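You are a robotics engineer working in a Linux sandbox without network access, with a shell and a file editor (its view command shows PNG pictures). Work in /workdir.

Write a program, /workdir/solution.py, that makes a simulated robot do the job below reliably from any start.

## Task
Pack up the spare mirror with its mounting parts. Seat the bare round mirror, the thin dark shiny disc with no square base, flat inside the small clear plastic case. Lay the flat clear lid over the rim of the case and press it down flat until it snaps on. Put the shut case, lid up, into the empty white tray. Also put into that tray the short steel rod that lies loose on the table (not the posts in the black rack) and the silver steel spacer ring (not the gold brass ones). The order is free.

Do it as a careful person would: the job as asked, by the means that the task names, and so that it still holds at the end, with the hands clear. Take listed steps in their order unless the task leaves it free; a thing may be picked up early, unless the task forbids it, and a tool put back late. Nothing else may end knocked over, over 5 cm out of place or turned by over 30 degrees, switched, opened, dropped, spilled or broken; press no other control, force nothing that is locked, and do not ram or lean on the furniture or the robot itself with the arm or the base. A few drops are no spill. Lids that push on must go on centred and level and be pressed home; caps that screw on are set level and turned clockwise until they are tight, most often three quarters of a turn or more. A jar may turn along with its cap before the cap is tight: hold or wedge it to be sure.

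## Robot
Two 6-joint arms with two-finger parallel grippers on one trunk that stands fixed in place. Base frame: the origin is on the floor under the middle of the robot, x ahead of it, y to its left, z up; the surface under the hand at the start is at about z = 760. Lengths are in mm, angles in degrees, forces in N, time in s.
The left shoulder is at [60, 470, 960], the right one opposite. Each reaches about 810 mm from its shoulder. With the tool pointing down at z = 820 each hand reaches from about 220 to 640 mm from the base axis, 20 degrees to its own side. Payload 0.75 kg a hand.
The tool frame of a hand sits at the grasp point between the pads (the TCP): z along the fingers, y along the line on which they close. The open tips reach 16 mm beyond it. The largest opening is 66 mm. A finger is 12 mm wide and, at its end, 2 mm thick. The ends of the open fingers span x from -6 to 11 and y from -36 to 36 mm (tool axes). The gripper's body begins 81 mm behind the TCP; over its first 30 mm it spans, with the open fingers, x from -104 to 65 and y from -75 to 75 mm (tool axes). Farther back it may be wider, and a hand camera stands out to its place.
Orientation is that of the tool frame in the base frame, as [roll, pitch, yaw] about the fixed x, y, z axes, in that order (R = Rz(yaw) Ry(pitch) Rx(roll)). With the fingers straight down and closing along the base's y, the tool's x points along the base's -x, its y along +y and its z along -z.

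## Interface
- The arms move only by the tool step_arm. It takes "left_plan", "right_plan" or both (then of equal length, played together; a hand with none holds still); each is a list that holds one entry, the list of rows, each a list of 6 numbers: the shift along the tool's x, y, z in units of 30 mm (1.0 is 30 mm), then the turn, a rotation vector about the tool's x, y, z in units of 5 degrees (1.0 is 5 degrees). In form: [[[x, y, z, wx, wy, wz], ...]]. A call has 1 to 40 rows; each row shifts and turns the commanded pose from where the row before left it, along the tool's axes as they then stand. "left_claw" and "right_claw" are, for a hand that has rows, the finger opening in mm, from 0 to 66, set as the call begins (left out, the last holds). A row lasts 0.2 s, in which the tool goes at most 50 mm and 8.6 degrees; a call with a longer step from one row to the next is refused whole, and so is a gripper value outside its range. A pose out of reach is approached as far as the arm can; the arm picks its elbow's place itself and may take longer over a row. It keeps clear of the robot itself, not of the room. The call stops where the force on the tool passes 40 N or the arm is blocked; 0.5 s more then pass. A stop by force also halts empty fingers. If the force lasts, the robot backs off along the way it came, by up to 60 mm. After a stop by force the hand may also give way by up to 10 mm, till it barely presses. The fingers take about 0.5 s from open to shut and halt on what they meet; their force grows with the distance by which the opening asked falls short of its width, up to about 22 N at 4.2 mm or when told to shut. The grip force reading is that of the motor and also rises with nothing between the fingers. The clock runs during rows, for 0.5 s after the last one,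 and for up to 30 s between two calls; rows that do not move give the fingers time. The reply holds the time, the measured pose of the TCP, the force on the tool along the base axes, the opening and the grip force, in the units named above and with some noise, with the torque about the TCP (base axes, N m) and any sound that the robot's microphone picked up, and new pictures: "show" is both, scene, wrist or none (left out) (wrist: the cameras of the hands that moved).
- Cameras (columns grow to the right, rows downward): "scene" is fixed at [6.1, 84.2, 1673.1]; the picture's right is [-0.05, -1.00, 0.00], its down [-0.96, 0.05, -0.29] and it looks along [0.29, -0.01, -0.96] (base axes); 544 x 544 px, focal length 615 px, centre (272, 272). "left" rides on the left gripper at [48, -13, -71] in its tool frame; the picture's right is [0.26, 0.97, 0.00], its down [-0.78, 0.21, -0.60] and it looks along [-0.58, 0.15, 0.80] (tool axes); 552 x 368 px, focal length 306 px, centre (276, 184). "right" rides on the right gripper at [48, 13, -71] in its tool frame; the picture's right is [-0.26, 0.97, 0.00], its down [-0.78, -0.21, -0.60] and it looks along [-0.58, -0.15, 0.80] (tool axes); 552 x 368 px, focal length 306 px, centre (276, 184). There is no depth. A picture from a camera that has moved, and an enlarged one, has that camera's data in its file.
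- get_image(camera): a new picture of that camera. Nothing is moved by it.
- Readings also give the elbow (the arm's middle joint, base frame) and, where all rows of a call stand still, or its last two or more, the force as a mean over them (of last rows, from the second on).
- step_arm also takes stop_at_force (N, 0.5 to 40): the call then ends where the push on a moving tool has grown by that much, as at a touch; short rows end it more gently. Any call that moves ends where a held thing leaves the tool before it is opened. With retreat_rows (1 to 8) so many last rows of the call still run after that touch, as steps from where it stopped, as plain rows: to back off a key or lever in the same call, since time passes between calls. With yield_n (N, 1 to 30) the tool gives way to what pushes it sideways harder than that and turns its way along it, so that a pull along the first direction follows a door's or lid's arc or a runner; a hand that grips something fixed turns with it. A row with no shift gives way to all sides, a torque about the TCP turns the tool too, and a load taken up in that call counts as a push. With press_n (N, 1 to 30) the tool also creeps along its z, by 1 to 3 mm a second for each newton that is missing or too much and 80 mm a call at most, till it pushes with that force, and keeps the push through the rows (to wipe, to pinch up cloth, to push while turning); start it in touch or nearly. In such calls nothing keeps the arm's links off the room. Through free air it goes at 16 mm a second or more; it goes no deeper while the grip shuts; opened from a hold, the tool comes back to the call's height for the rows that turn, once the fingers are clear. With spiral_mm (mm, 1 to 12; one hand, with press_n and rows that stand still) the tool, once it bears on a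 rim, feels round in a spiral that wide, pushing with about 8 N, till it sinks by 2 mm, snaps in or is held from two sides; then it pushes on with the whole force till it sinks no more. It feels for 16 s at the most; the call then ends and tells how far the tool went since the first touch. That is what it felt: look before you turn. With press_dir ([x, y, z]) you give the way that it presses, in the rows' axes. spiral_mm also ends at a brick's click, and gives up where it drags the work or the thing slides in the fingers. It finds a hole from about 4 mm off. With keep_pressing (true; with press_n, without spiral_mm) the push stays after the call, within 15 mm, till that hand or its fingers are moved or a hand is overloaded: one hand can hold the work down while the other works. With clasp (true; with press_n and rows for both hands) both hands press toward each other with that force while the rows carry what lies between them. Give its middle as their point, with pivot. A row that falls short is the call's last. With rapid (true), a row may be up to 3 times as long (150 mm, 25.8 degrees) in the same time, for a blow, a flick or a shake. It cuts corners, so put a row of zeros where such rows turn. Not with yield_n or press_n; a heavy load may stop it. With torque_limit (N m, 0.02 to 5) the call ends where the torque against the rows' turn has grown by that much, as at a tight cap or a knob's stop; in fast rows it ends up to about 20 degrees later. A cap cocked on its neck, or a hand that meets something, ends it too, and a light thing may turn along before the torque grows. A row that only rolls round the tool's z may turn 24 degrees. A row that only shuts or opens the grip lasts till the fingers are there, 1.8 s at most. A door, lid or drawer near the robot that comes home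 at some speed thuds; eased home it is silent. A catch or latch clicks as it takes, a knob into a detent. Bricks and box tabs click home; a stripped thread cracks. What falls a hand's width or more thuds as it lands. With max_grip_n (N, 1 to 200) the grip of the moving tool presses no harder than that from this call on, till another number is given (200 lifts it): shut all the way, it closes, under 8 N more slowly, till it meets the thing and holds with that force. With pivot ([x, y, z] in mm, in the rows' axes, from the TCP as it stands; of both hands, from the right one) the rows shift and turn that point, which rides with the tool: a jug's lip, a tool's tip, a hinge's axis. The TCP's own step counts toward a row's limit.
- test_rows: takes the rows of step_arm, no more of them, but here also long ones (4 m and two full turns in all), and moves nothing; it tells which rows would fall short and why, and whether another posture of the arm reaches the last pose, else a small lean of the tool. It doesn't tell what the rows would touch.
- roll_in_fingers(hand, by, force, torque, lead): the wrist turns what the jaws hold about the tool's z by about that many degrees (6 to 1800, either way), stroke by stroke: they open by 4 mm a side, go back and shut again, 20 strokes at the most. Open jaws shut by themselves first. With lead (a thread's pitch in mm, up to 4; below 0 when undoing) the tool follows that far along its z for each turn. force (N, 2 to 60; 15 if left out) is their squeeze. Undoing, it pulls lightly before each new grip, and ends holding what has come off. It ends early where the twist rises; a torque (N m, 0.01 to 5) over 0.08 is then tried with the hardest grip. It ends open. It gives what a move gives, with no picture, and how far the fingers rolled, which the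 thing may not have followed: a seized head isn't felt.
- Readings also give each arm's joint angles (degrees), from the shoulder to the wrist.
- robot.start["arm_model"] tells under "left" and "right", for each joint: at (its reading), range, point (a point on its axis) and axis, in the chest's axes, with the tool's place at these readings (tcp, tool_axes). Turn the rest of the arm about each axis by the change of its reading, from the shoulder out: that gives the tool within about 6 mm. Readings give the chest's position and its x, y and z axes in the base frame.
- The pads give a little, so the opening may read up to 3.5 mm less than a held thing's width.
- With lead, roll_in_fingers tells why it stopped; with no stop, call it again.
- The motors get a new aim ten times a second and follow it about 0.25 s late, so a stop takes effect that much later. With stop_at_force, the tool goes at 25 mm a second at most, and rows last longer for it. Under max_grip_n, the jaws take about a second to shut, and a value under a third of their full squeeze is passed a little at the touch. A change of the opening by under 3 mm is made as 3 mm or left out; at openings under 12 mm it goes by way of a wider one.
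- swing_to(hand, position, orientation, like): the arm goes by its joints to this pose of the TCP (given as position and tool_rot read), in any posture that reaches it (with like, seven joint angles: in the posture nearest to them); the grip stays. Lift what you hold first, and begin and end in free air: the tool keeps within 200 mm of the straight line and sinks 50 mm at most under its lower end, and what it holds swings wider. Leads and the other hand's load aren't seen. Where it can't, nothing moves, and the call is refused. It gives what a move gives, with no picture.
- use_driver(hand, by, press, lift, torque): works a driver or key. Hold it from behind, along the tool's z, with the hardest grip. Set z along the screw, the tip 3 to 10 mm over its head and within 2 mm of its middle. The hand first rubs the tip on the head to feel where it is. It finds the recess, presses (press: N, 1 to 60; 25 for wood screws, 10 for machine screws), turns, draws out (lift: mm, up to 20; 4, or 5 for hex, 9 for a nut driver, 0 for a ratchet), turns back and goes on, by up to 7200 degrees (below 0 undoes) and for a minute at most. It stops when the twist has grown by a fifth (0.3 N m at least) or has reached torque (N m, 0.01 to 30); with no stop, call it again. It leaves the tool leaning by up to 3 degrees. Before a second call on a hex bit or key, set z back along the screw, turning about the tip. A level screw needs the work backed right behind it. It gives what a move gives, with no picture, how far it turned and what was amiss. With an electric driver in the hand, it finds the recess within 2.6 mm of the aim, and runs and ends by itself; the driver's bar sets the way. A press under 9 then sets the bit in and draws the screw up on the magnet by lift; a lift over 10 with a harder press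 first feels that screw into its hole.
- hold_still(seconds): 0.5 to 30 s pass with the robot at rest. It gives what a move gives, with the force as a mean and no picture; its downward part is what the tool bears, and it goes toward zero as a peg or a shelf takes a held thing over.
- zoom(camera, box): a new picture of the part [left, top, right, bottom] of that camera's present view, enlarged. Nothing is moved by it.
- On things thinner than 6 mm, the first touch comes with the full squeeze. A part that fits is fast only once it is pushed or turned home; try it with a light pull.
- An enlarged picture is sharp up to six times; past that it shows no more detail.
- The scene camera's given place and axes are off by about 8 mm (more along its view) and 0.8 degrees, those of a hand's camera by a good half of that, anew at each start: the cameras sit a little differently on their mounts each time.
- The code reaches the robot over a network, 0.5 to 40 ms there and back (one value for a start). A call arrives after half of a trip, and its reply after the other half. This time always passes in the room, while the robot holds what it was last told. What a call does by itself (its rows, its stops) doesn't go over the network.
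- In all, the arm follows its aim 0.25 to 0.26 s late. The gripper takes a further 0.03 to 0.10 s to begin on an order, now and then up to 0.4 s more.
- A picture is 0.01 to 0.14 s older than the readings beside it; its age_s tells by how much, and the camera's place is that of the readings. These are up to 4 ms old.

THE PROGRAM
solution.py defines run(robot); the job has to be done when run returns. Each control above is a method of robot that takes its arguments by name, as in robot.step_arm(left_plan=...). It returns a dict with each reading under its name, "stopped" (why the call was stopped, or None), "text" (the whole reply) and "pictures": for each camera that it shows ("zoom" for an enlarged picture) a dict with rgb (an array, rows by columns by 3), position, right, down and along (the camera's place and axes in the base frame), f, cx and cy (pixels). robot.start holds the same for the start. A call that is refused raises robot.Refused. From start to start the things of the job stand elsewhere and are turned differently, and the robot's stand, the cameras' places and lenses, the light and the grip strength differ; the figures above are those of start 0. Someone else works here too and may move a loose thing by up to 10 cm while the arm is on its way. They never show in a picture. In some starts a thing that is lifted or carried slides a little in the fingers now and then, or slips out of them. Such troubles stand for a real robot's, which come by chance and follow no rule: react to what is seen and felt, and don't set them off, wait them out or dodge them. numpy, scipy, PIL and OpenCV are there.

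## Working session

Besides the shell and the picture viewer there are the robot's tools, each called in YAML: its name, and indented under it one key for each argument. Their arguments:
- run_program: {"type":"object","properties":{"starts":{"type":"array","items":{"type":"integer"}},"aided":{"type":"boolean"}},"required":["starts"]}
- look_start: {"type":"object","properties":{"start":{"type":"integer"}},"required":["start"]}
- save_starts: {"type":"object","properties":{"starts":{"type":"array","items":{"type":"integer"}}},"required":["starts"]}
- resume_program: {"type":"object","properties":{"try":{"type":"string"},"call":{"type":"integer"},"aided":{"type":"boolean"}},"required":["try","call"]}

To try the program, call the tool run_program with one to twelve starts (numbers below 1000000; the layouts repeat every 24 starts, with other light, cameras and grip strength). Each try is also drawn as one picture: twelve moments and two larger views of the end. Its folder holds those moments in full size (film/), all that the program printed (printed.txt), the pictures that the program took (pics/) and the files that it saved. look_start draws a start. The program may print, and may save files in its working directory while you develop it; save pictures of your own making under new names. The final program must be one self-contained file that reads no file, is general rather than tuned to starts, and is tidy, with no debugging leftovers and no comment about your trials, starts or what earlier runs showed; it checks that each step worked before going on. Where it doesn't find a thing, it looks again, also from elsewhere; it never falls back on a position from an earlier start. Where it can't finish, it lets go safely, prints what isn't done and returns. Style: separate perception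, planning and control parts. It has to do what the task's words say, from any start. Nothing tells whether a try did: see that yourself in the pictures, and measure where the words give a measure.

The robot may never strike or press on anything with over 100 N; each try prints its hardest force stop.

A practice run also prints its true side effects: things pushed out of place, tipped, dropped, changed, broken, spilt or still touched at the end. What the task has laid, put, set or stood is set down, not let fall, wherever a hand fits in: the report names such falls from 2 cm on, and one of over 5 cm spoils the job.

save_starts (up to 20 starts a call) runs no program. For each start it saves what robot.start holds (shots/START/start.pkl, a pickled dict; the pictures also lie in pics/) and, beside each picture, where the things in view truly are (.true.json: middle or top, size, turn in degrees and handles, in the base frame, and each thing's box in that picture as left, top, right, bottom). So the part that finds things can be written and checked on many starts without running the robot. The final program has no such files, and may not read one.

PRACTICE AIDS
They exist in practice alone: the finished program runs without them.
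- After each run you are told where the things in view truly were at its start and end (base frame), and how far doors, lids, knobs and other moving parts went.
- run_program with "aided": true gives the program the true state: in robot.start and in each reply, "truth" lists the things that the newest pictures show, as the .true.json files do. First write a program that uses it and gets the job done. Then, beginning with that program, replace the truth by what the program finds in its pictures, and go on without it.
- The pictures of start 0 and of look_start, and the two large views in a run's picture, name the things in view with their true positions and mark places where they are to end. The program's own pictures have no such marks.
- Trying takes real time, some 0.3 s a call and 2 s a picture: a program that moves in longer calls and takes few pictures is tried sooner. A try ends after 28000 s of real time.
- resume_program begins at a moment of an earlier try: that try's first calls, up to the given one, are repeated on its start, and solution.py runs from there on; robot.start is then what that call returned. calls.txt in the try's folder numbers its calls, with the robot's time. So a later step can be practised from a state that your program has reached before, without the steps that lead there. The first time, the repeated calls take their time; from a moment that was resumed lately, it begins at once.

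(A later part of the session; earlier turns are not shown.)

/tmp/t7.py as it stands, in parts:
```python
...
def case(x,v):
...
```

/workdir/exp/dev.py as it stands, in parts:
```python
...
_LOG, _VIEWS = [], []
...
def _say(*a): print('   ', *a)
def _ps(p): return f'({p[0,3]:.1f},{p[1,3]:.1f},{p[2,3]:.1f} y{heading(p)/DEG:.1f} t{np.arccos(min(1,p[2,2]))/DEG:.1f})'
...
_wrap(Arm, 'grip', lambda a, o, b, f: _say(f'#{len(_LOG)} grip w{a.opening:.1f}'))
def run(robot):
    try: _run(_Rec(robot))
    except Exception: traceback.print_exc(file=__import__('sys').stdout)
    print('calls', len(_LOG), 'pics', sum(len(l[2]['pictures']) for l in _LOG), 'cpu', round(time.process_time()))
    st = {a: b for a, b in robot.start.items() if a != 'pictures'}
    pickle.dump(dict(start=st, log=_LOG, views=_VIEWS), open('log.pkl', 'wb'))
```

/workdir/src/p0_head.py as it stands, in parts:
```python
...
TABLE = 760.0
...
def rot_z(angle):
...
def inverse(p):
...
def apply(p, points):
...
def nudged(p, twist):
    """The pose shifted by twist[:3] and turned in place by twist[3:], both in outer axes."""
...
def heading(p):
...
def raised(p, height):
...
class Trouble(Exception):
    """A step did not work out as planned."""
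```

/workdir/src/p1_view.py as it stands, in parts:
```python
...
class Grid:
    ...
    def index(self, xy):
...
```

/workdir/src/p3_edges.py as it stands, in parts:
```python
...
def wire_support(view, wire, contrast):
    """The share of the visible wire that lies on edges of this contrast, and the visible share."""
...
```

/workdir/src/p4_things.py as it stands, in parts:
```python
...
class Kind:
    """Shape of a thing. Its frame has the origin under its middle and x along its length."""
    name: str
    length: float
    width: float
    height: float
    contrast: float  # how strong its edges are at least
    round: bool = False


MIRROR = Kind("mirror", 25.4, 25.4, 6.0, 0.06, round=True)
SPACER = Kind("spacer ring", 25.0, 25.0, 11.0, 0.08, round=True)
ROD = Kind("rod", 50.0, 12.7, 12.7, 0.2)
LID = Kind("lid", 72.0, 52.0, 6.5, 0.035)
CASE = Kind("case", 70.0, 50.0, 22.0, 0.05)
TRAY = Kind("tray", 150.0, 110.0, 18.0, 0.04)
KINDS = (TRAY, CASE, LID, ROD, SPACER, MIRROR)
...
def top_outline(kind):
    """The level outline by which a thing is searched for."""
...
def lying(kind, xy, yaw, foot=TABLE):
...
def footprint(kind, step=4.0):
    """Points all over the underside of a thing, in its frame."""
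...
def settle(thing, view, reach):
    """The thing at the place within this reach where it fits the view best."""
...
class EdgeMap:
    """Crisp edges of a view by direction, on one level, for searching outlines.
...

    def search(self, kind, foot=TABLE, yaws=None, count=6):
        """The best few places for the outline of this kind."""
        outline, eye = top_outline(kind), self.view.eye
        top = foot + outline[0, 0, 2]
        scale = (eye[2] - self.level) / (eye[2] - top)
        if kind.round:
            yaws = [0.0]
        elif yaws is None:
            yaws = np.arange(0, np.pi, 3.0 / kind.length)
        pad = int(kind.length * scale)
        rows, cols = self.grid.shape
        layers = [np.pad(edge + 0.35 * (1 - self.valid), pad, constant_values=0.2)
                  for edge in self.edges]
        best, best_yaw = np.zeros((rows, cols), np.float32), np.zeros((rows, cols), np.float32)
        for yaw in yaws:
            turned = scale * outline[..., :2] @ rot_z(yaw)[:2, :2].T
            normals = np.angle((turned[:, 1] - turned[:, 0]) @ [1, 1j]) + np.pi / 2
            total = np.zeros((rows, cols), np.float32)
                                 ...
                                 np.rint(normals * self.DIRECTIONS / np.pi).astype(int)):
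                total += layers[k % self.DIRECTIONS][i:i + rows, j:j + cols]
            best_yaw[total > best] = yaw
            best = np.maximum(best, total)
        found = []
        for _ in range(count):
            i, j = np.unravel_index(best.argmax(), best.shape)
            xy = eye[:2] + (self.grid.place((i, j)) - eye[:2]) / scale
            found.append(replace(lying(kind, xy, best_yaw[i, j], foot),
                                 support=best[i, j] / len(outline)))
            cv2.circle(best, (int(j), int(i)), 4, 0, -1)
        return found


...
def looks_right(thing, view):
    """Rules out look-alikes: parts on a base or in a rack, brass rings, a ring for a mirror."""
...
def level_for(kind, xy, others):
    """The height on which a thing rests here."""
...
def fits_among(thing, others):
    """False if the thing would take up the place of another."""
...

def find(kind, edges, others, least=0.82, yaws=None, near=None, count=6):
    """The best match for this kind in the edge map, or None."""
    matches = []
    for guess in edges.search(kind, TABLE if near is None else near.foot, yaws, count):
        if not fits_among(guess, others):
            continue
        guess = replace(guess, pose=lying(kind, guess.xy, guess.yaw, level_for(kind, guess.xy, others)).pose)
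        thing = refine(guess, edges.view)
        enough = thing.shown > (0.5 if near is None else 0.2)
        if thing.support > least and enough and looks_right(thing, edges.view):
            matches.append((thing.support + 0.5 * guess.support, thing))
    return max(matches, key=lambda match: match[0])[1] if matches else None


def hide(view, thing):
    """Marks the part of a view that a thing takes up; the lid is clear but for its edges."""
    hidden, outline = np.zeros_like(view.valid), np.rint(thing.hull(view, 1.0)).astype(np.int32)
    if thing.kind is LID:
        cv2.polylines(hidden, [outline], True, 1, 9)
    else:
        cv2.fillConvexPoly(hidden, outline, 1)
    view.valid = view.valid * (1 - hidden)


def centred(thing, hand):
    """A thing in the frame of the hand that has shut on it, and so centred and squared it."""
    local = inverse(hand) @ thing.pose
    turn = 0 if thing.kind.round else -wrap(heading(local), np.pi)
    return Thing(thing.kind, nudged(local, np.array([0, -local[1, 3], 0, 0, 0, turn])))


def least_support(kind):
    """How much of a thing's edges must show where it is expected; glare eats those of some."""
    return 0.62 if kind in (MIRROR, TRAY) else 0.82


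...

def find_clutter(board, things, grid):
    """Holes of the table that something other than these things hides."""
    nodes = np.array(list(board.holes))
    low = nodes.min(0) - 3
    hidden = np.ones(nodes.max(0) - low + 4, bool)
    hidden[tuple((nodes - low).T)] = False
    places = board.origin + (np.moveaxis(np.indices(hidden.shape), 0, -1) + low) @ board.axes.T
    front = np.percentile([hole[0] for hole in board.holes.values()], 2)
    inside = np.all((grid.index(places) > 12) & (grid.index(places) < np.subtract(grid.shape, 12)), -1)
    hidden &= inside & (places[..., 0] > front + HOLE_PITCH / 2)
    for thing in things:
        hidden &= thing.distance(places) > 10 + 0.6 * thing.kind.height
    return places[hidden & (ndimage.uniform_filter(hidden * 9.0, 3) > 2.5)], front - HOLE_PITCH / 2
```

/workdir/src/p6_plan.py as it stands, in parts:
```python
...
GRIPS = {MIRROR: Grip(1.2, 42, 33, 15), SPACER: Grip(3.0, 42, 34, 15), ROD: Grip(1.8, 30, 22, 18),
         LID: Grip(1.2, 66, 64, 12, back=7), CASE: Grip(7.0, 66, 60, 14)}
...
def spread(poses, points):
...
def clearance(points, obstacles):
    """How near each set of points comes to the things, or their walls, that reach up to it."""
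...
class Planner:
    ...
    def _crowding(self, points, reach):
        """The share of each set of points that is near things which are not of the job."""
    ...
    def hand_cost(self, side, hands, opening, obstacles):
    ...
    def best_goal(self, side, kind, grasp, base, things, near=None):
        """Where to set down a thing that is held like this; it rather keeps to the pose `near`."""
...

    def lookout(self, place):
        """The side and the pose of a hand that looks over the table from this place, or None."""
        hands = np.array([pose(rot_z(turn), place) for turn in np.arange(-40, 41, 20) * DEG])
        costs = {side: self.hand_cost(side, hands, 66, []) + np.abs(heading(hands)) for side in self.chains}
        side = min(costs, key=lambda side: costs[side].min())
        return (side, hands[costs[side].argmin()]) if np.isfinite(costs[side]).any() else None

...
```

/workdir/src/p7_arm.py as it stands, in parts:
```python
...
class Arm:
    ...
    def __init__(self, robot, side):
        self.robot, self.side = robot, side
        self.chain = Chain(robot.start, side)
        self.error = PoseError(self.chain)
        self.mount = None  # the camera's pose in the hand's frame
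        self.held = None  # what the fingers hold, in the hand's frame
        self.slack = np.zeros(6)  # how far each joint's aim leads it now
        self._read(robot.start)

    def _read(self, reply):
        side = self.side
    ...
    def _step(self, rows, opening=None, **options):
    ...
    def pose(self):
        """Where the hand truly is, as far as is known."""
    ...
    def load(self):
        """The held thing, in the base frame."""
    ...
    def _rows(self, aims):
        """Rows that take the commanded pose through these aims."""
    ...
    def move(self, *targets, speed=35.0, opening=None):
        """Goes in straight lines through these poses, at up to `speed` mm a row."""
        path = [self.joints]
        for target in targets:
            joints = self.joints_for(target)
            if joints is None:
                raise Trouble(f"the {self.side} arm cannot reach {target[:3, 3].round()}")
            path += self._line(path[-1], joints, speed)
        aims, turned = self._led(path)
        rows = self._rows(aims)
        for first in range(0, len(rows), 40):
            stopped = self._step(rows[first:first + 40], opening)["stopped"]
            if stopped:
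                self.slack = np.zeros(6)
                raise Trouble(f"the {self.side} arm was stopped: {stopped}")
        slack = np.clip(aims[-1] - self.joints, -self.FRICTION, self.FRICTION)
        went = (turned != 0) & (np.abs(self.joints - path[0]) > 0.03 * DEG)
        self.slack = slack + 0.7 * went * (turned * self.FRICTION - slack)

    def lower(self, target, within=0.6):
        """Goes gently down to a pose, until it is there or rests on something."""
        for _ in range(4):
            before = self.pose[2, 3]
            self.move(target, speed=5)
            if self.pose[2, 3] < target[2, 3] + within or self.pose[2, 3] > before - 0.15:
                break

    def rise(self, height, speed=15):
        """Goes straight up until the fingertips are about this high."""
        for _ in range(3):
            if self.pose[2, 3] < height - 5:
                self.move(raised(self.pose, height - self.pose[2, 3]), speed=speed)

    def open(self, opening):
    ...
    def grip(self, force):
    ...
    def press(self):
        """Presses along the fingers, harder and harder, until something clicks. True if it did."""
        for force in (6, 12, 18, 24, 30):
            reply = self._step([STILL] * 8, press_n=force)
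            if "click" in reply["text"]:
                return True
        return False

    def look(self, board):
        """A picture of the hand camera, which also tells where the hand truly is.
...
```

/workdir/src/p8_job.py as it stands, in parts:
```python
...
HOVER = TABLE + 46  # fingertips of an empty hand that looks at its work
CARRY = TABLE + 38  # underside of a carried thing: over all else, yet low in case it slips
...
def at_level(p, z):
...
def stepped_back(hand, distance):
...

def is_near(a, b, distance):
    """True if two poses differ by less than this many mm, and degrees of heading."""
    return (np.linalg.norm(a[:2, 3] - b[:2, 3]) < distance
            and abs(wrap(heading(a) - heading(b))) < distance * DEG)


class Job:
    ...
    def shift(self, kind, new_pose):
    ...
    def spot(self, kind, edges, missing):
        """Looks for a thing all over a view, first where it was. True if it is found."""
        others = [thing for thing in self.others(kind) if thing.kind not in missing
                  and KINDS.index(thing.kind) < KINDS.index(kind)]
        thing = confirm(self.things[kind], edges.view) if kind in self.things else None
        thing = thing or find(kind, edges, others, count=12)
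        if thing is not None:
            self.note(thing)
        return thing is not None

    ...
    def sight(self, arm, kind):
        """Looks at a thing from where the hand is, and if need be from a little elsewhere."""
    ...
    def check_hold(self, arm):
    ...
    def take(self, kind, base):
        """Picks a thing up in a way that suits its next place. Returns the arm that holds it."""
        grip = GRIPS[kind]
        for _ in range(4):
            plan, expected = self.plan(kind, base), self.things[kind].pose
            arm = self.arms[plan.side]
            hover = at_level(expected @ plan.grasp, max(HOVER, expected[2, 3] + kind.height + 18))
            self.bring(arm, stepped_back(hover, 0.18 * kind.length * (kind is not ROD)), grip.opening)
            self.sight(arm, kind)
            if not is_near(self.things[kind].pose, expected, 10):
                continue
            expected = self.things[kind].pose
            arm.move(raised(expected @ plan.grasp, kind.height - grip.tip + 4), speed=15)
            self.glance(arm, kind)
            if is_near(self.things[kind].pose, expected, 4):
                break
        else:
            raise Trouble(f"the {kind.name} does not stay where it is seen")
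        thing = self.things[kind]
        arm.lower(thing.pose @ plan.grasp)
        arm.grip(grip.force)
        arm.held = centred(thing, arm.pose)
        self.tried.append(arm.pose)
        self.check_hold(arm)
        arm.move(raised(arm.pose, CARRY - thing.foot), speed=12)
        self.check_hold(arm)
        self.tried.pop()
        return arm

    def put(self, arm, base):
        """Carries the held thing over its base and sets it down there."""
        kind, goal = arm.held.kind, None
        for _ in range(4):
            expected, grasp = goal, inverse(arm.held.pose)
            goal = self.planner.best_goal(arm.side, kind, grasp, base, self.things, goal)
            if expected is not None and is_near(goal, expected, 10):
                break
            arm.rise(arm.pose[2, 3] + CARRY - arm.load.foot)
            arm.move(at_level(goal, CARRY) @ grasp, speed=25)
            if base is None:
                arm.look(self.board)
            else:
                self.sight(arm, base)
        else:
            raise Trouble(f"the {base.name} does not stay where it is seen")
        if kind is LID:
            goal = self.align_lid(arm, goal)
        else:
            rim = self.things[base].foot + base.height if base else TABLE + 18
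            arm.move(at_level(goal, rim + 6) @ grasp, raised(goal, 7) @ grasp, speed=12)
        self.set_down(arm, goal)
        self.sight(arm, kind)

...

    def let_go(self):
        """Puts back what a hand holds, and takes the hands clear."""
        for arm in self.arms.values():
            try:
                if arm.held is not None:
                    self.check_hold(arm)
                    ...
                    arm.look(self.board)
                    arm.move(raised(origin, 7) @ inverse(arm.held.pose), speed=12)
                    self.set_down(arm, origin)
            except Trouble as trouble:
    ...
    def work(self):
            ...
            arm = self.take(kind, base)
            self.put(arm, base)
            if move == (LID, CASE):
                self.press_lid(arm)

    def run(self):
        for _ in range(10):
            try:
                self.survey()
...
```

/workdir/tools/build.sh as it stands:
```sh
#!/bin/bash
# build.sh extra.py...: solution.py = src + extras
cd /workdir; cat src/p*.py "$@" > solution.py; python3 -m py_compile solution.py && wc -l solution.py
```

View /workdir/v/a.png

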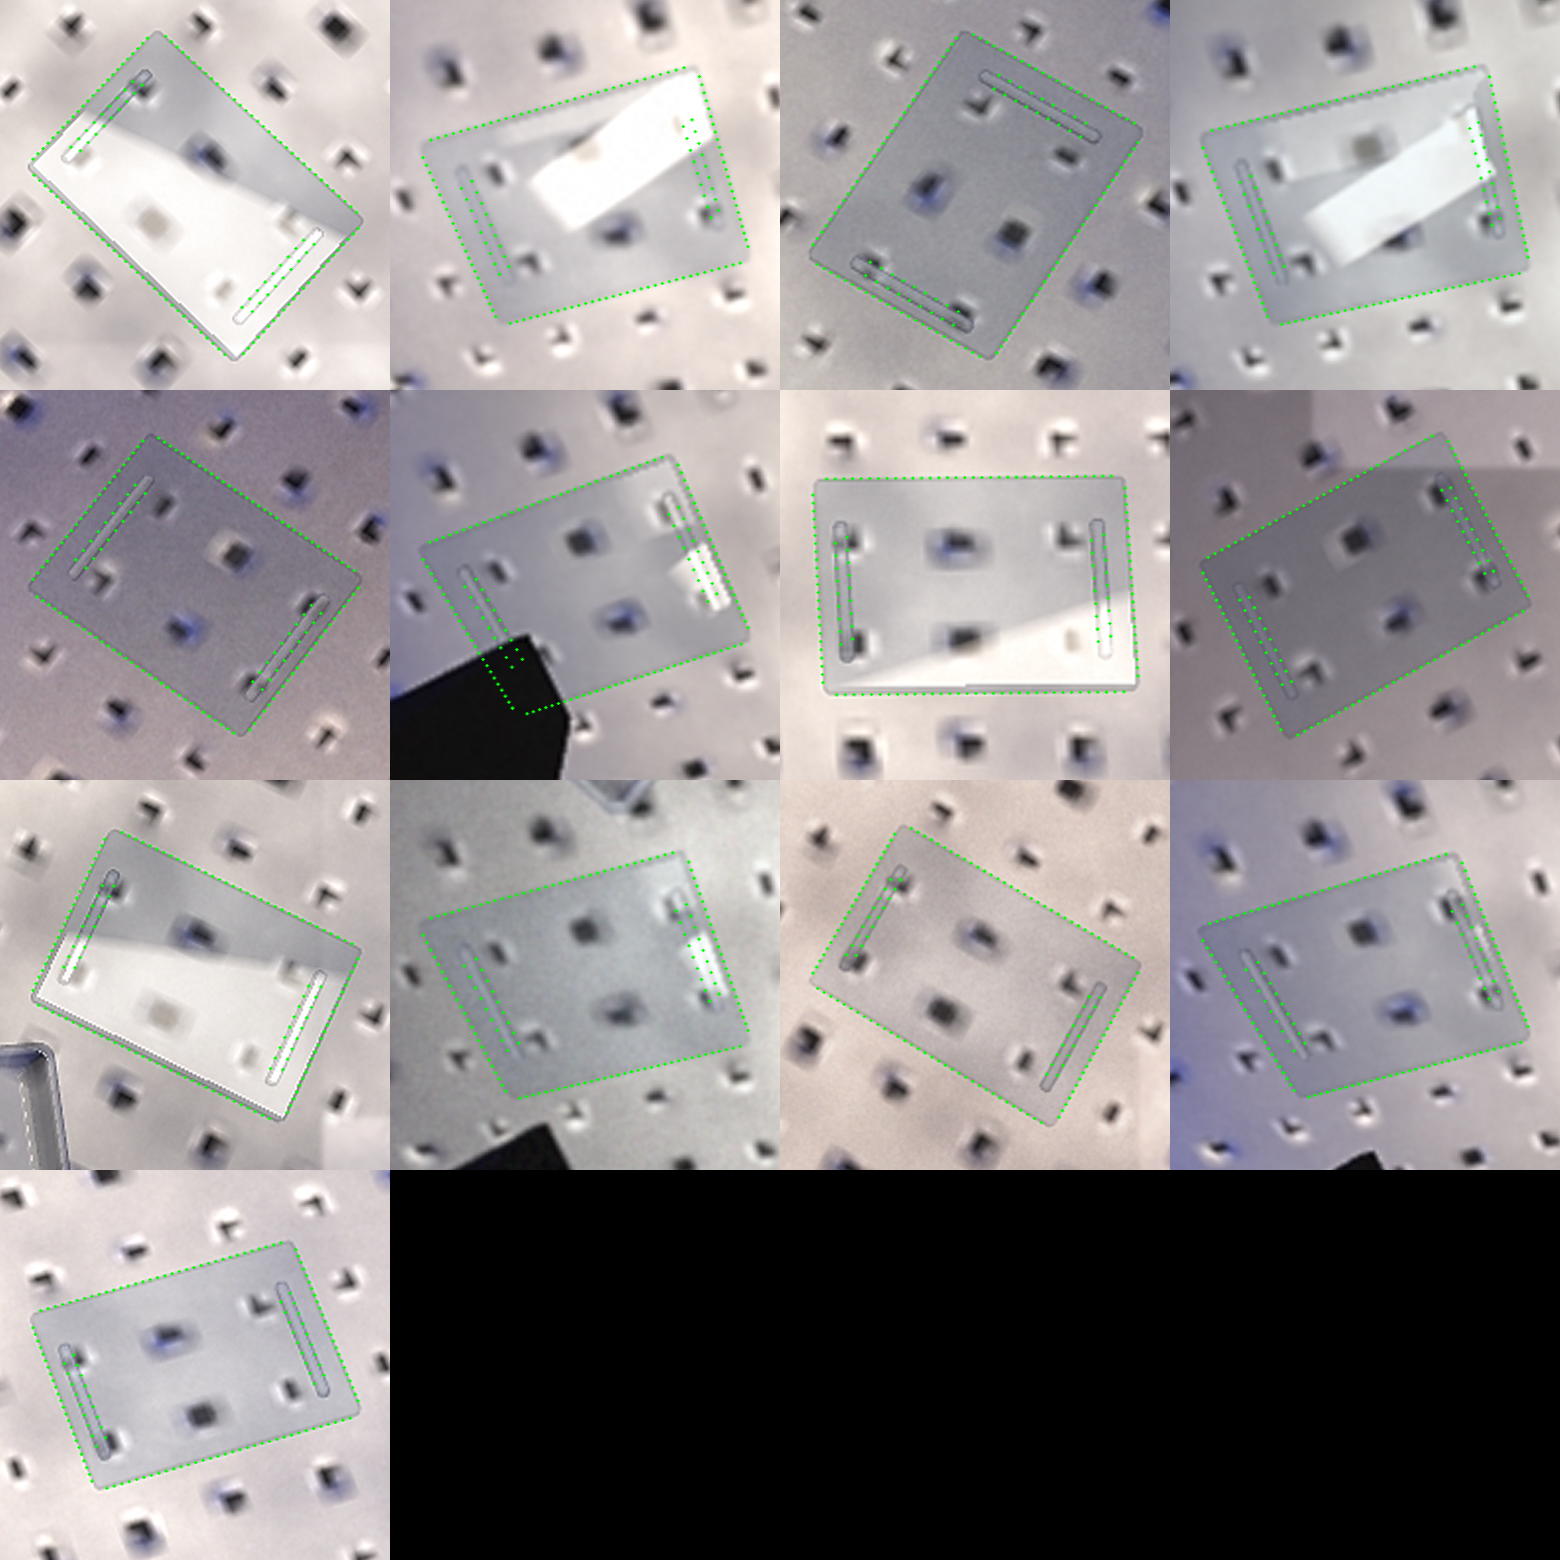

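```bash
cd /workdir; python3 - <<'E'
s=open('src/p4_things.py').read()
a=s.index('def find(kind, edges');b=s.index('def hide(view')
s=s[:a]+'''def find(kind, edges, others):
    """The best match for this kind anywhere in the edge map, or None."""
    matches = []
    for guess in edges.search(kind):
        if not fits_among(guess, others):
            continue
        thing = settle(lying(kind, guess.xy, guess.yaw, level_for(kind, guess.xy, others)), edges.view, 6)
        if thing.support > kind.sure and thing.shown > 0.5 and looks_right(thing, edges.view):
            matches.append((thing.support + 0.5 * guess.support, thing))
    return max(matches, key=lambda match: match[0])[1] if matches else None


def confirm(thing, view):
    """The thing as the view shows it, if it is still about where it was; else None."""
    same = settle(thing, view, 8)
    support = same.support
    if thing.kind is ROD:  # it mirrors a plain floor and may hardly stand out from it
        support = wire_support(view, apply(same.pose, same.wire(view)), ROD.contrast / 3)[0]
    stayed = support > thing.kind.sure - 0.1 and same.shown > 0.2 and looks_right(same, view)
    return same if stayed else None


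def find_again(thing, view, others):
    """The thing in a hand view: where it was, else anywhere around there, else None."""
    same, half = confirm(thing, view), 120 + 0.6 * thing.kind.length
    return same or find(thing.kind, EdgeMap(view, thing.xy - half, thing.xy + half,
                                            TABLE + thing.kind.height), others)


'''+s[b:]
a=s.index('def least_support');b=s.index('def find_clutter')
s=s[:a]+s[b:]
s=s.replace('''    contrast: float  # how strong its edges are at least
''','''    contrast: float  # how strong its edges are at least
    sure: float  # the share of them that must show, for it to be taken as found
''')
s=s.replace('6.0, 0.06, round','6.0, 0.06, 0.8, round').replace('11.0, 0.08, round','11.0, 0.08, 0.86, round').replace('12.7, 0.2)','12.7, 0.2, 0.86)').replace('6.5, 0.035)','6.5, 0.035, 0.9)').replace('22.0, 0.05)','22.0, 0.05, 0.88)').replace('18.0, 0.04)','18.0, 0.04, 0.8)')
s=s.replace('''    def search(self, kind, foot=TABLE, yaws=None, count=6):
        """The best few places for the outline of this kind."""
        outline, eye = top_outline(kind), self.view.eye
        top = foot + outline[0, 0, 2]
        scale = (eye[2] - self.level) / (eye[2] - top)
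        if kind.round:
            yaws = [0.0]
        elif yaws is None:
            yaws = np.arange(0, np.pi, 3.0 / kind.length)
''','''    def search(self, kind, count=12):
        """The best few places for the outline of this kind."""
        outline, eye = top_outline(kind), self.view.eye
        scale = (eye[2] - self.level) / (eye[2] - TABLE - outline[0, 0, 2])
        yaws = [0.0] if kind.round else np.arange(0, np.pi, 3.0 / kind.length)
''')
s=s.replace('''            found.append(replace(lying(kind, xy, best_yaw[i, j], foot),
                                 support=best[i, j] / len(outline)))
            cv2.circle(best, (int(j), int(i)), 4, 0, -1)''','''            found.append(replace(lying(kind, xy, best_yaw[i, j]), support=best[i, j] / len(outline)))
            cv2.circle(best, (int(j), int(i)), 7, 0, -1)''')
open('src/p4_things.py','w').write(s)

s=open('src/p7_arm.py').read()
s=s.replace('''        went = (turned != 0)''','''        self.strain = aims[-1] - self.joints - slack
        went = (turned != 0)''')
s=s.replace('''        self._read(robot.start)

''','''        self.strain = np.zeros(6)  # and how much farther, where the last move was held up
        self._read(robot.start)

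''',1)
a=s.index('    def lower(self');b=s.index('    def rise(self')
s=s[:a]+'''    def lower(self, target):
        """Goes down to a pose in short steps, until it is there or rests on something."""
        pushes = []
        for height in (4.5, 2, 0, 0, 0):
            before = self.pose[2, 3] - target[2, 3]
            if before < height + 0.6:
                continue
            self.move(raised(target, height), speed=5)
            pushes.append(self.force[2])
            if pushes[-1] > pushes[0] + 7 or pushes[-1] > 22:
                aim = self.joints + self.slack
                self._step(self._rows([aim + self.strain, aim]))
                break

'''+s[b:]
s=s.replace('''until something clicks. True if it did."""''','''until something snaps. True if it did."""''')
s=s.replace('''            if "click" in reply["text"]:''','''            if "snap" in str(reply.get("heard")):''')
open('src/p7_arm.py','w').write(s)

s=open('src/p8_job.py').read()
s=s.replace("find(kind, edges, others, count=12)","find(kind, edges, others)")
a=s.index('    def put(self');b=s.index('    def let_go(self')
s=s[:a]+'''    def carry(self, arm, place):
        """Takes the held thing, at carrying height, over this pose."""
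        arm.rise(arm.pose[2, 3] + CARRY - arm.load.foot)
        arm.move(at_level(place, CARRY) @ inverse(arm.held.pose), speed=25)

    def goal(self, arm, base, near=None):
        return self.planner.best_goal(arm.side, arm.held.kind, inverse(arm.held.pose), base, self.things, near)

    def put(self, arm, base):
        """Carries the held thing over its base, sets it down there and sees that it is."""
        kind, goal = arm.held.kind, self.goal(arm, base)
        for _ in range(4):
            self.carry(arm, goal)
            if base is None:
                arm.look(self.board)
            else:
                self.sight(arm, base)
            expected, goal = goal, self.goal(arm, base, goal)
            if is_near(goal, expected, 10):
                break
        else:
            raise Trouble(f"the place for the {kind.name} does not stay where it is seen")
        rim = self.things[base].foot + base.height if base else TABLE + 18
        grasp = inverse(arm.held.pose)
        arm.move(at_level(goal, rim + 6) @ grasp, raised(goal, 9) @ grasp, speed=12)
        self.set_down(arm, goal)
        self.sight(arm, kind)

    def lay_lid(self, arm):
        """Lays the held lid on the case, centred and level.

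        Over one another their edges get mixed up, so both are measured side by side first.
        """
        seat = self.goal(arm, CASE)
        for _ in range(5):
            beside = self.planner.beside(arm.side, seat, inverse(arm.held.pose), self.things)
            self.carry(arm, beside)
            self.sight(arm, CASE)
            expected, seat = seat, self.goal(arm, CASE, seat)
            if not is_near(seat, expected, 10):
                continue
            self.carry(arm, seat)
            arm.move(raised(seat, 10) @ inverse(arm.held.pose), speed=8)
            view = arm.look(self.board)
            self.check_hold(arm)
            if have_stayed(arm.load, self.things[CASE], view):
                return self.set_down(arm, seat)
        raise Trouble("the lid cannot be lined up with the case")

    def set_down(self, arm, goal):
        """Lowers the held thing to rest, lets go and draws back to where it is in view."""
        kind = arm.held.kind
        self.check_hold(arm)
        arm.lower(goal @ inverse(arm.held.pose))
        placed = arm.load
        self.shift(kind, lying(kind, placed.xy, placed.yaw, goal[2, 3]).pose)
        arm.open(GRIPS[kind].release)
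        top = at_level(arm.pose, max(HOVER, goal[2, 3] + kind.height + 22))
        arm.move(raised(top, -12), in_view(top, kind), speed=12)

    def press_lid(self, arm):
        """Presses the lid, which lies on the case, home."""
        lid = self.things[LID]
        top = pose(rot_z(heading(arm.pose)), (*lid.xy, lid.foot + LID.height))
        arm.look(self.board)
        arm.move(raised(top, 10), speed=10, opening=16)
        arm.lower(top)
        self.shut = arm.press()
        arm.rise(HOVER + 5)
        arm.move(in_view(at_level(top, HOVER + 5), LID), opening=66)
        self.sight(arm, CASE if self.shut else LID)

'''+s[b:]
s=s.replace('''                    arm.rise(arm.pose[2, 3] + CARRY - arm.load.foot)
                    arm.move(at_level(origin, CARRY) @ inverse(arm.held.pose), speed=25)
''','''                    self.carry(arm, origin)
''').replace("raised(origin, 7)","raised(origin, 9)")
s=s.replace('''            self.put(arm, base)
            if move == (LID, CASE):
                self.press_lid(arm)
''','''            if move == (LID, CASE):
                self.lay_lid(arm)
                self.press_lid(arm)
            else:
                self.put(arm, base)
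''')
s=s.replace("stepped_back(hover, 0.18 * kind.length * (kind is not ROD))","in_view(hover, kind)")
s=s.replace('''def is_near(a''','''def in_view(hand, kind):
    """From over a thing, a hand stands back until its camera shows the thing's near end."""
    return stepped_back(hand, max(kind.length / 2 - 20, 0))


def is_near(a''')
s=s.replace("kind.height - grip.tip + 4), speed=15","kind.height - grip.tip + 5), speed=15")
open('src/p8_job.py','w').write(s)

s=open('src/p6_plan.py').read()
s=s.replace('''    def lookout(self''','''    def beside(self, side, seat, grasp, things):
        """A pose for the held lid next to its seat, from which the camera shows both apart."""
        hand = rot_z(heading(seat @ grasp))
        poses = np.array([nudged(seat, np.r_[hand @ (x, y, 0), 0, 0, 0]) for x in (-14, -6) for y in (-68, 68)])
        points = spread(poses, footprint(LID)) * (1, 1, 0) + (0, 0, TABLE)
        below = [thing for thing in things.values() if thing.kind not in (LID, CASE)]
        cost = (self.hand_cost(side, poses @ grasp, LID.width, []) + 30 * self._crowding(points[:, ::5], 22)
                + 4 * (clearance(points, below) < 12) + 8 * (points[..., 0].min(1) < self.front + 10)
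                + np.linalg.norm(poses[:, :2, 3] - things[LID].xy, axis=1) / 200)
        return poses[cost.argmin()]

    def lookout(self''')
open('src/p6_plan.py','w').write(s)

s=open('src/p4_things.py').read()
s=s.replace('''def centred(thing''','''def have_stayed(lid, case, view):
    """True if the view shows the held lid and the case under it just where they should be."""
    shares = []
    for thing in (lid, case):
        wire = apply(thing.pose, thing.wire(view))
        shifts = itertools.product((-0.7, 0, 0.7), (-0.7, 0, 0.7), (0,))
        shares.append(max(wire_support(view, wire + shift, thing.kind.contrast)[0] for shift in shifts))
    view.shares = shares  # DEV
    return min(shares) > 0.75


def centred(thing''')
open('src/p4_things.py','w').write(s)

s=open('exp/dev.py').read()
s=s.replace("def run(robot):",'''_have = have_stayed
def have_stayed(lid, case, view):
    ok = _have(lid, case, view); _say(f'#{len(_LOG)} stayed', np.round(view.shares, 2) * 100, 'lid in case', _ps(inverse(case.pose) @ lid.pose))
    _VIEWS[-1].update(kind='case', ok=ok, thing=case.pose, before=case.pose, load=('lid', lid.pose)); return ok
def run(robot):''')
open('exp/dev.py','w').write(s)
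E
tools/build.sh exp/dev.py
```

```text
1776 solution.py
```

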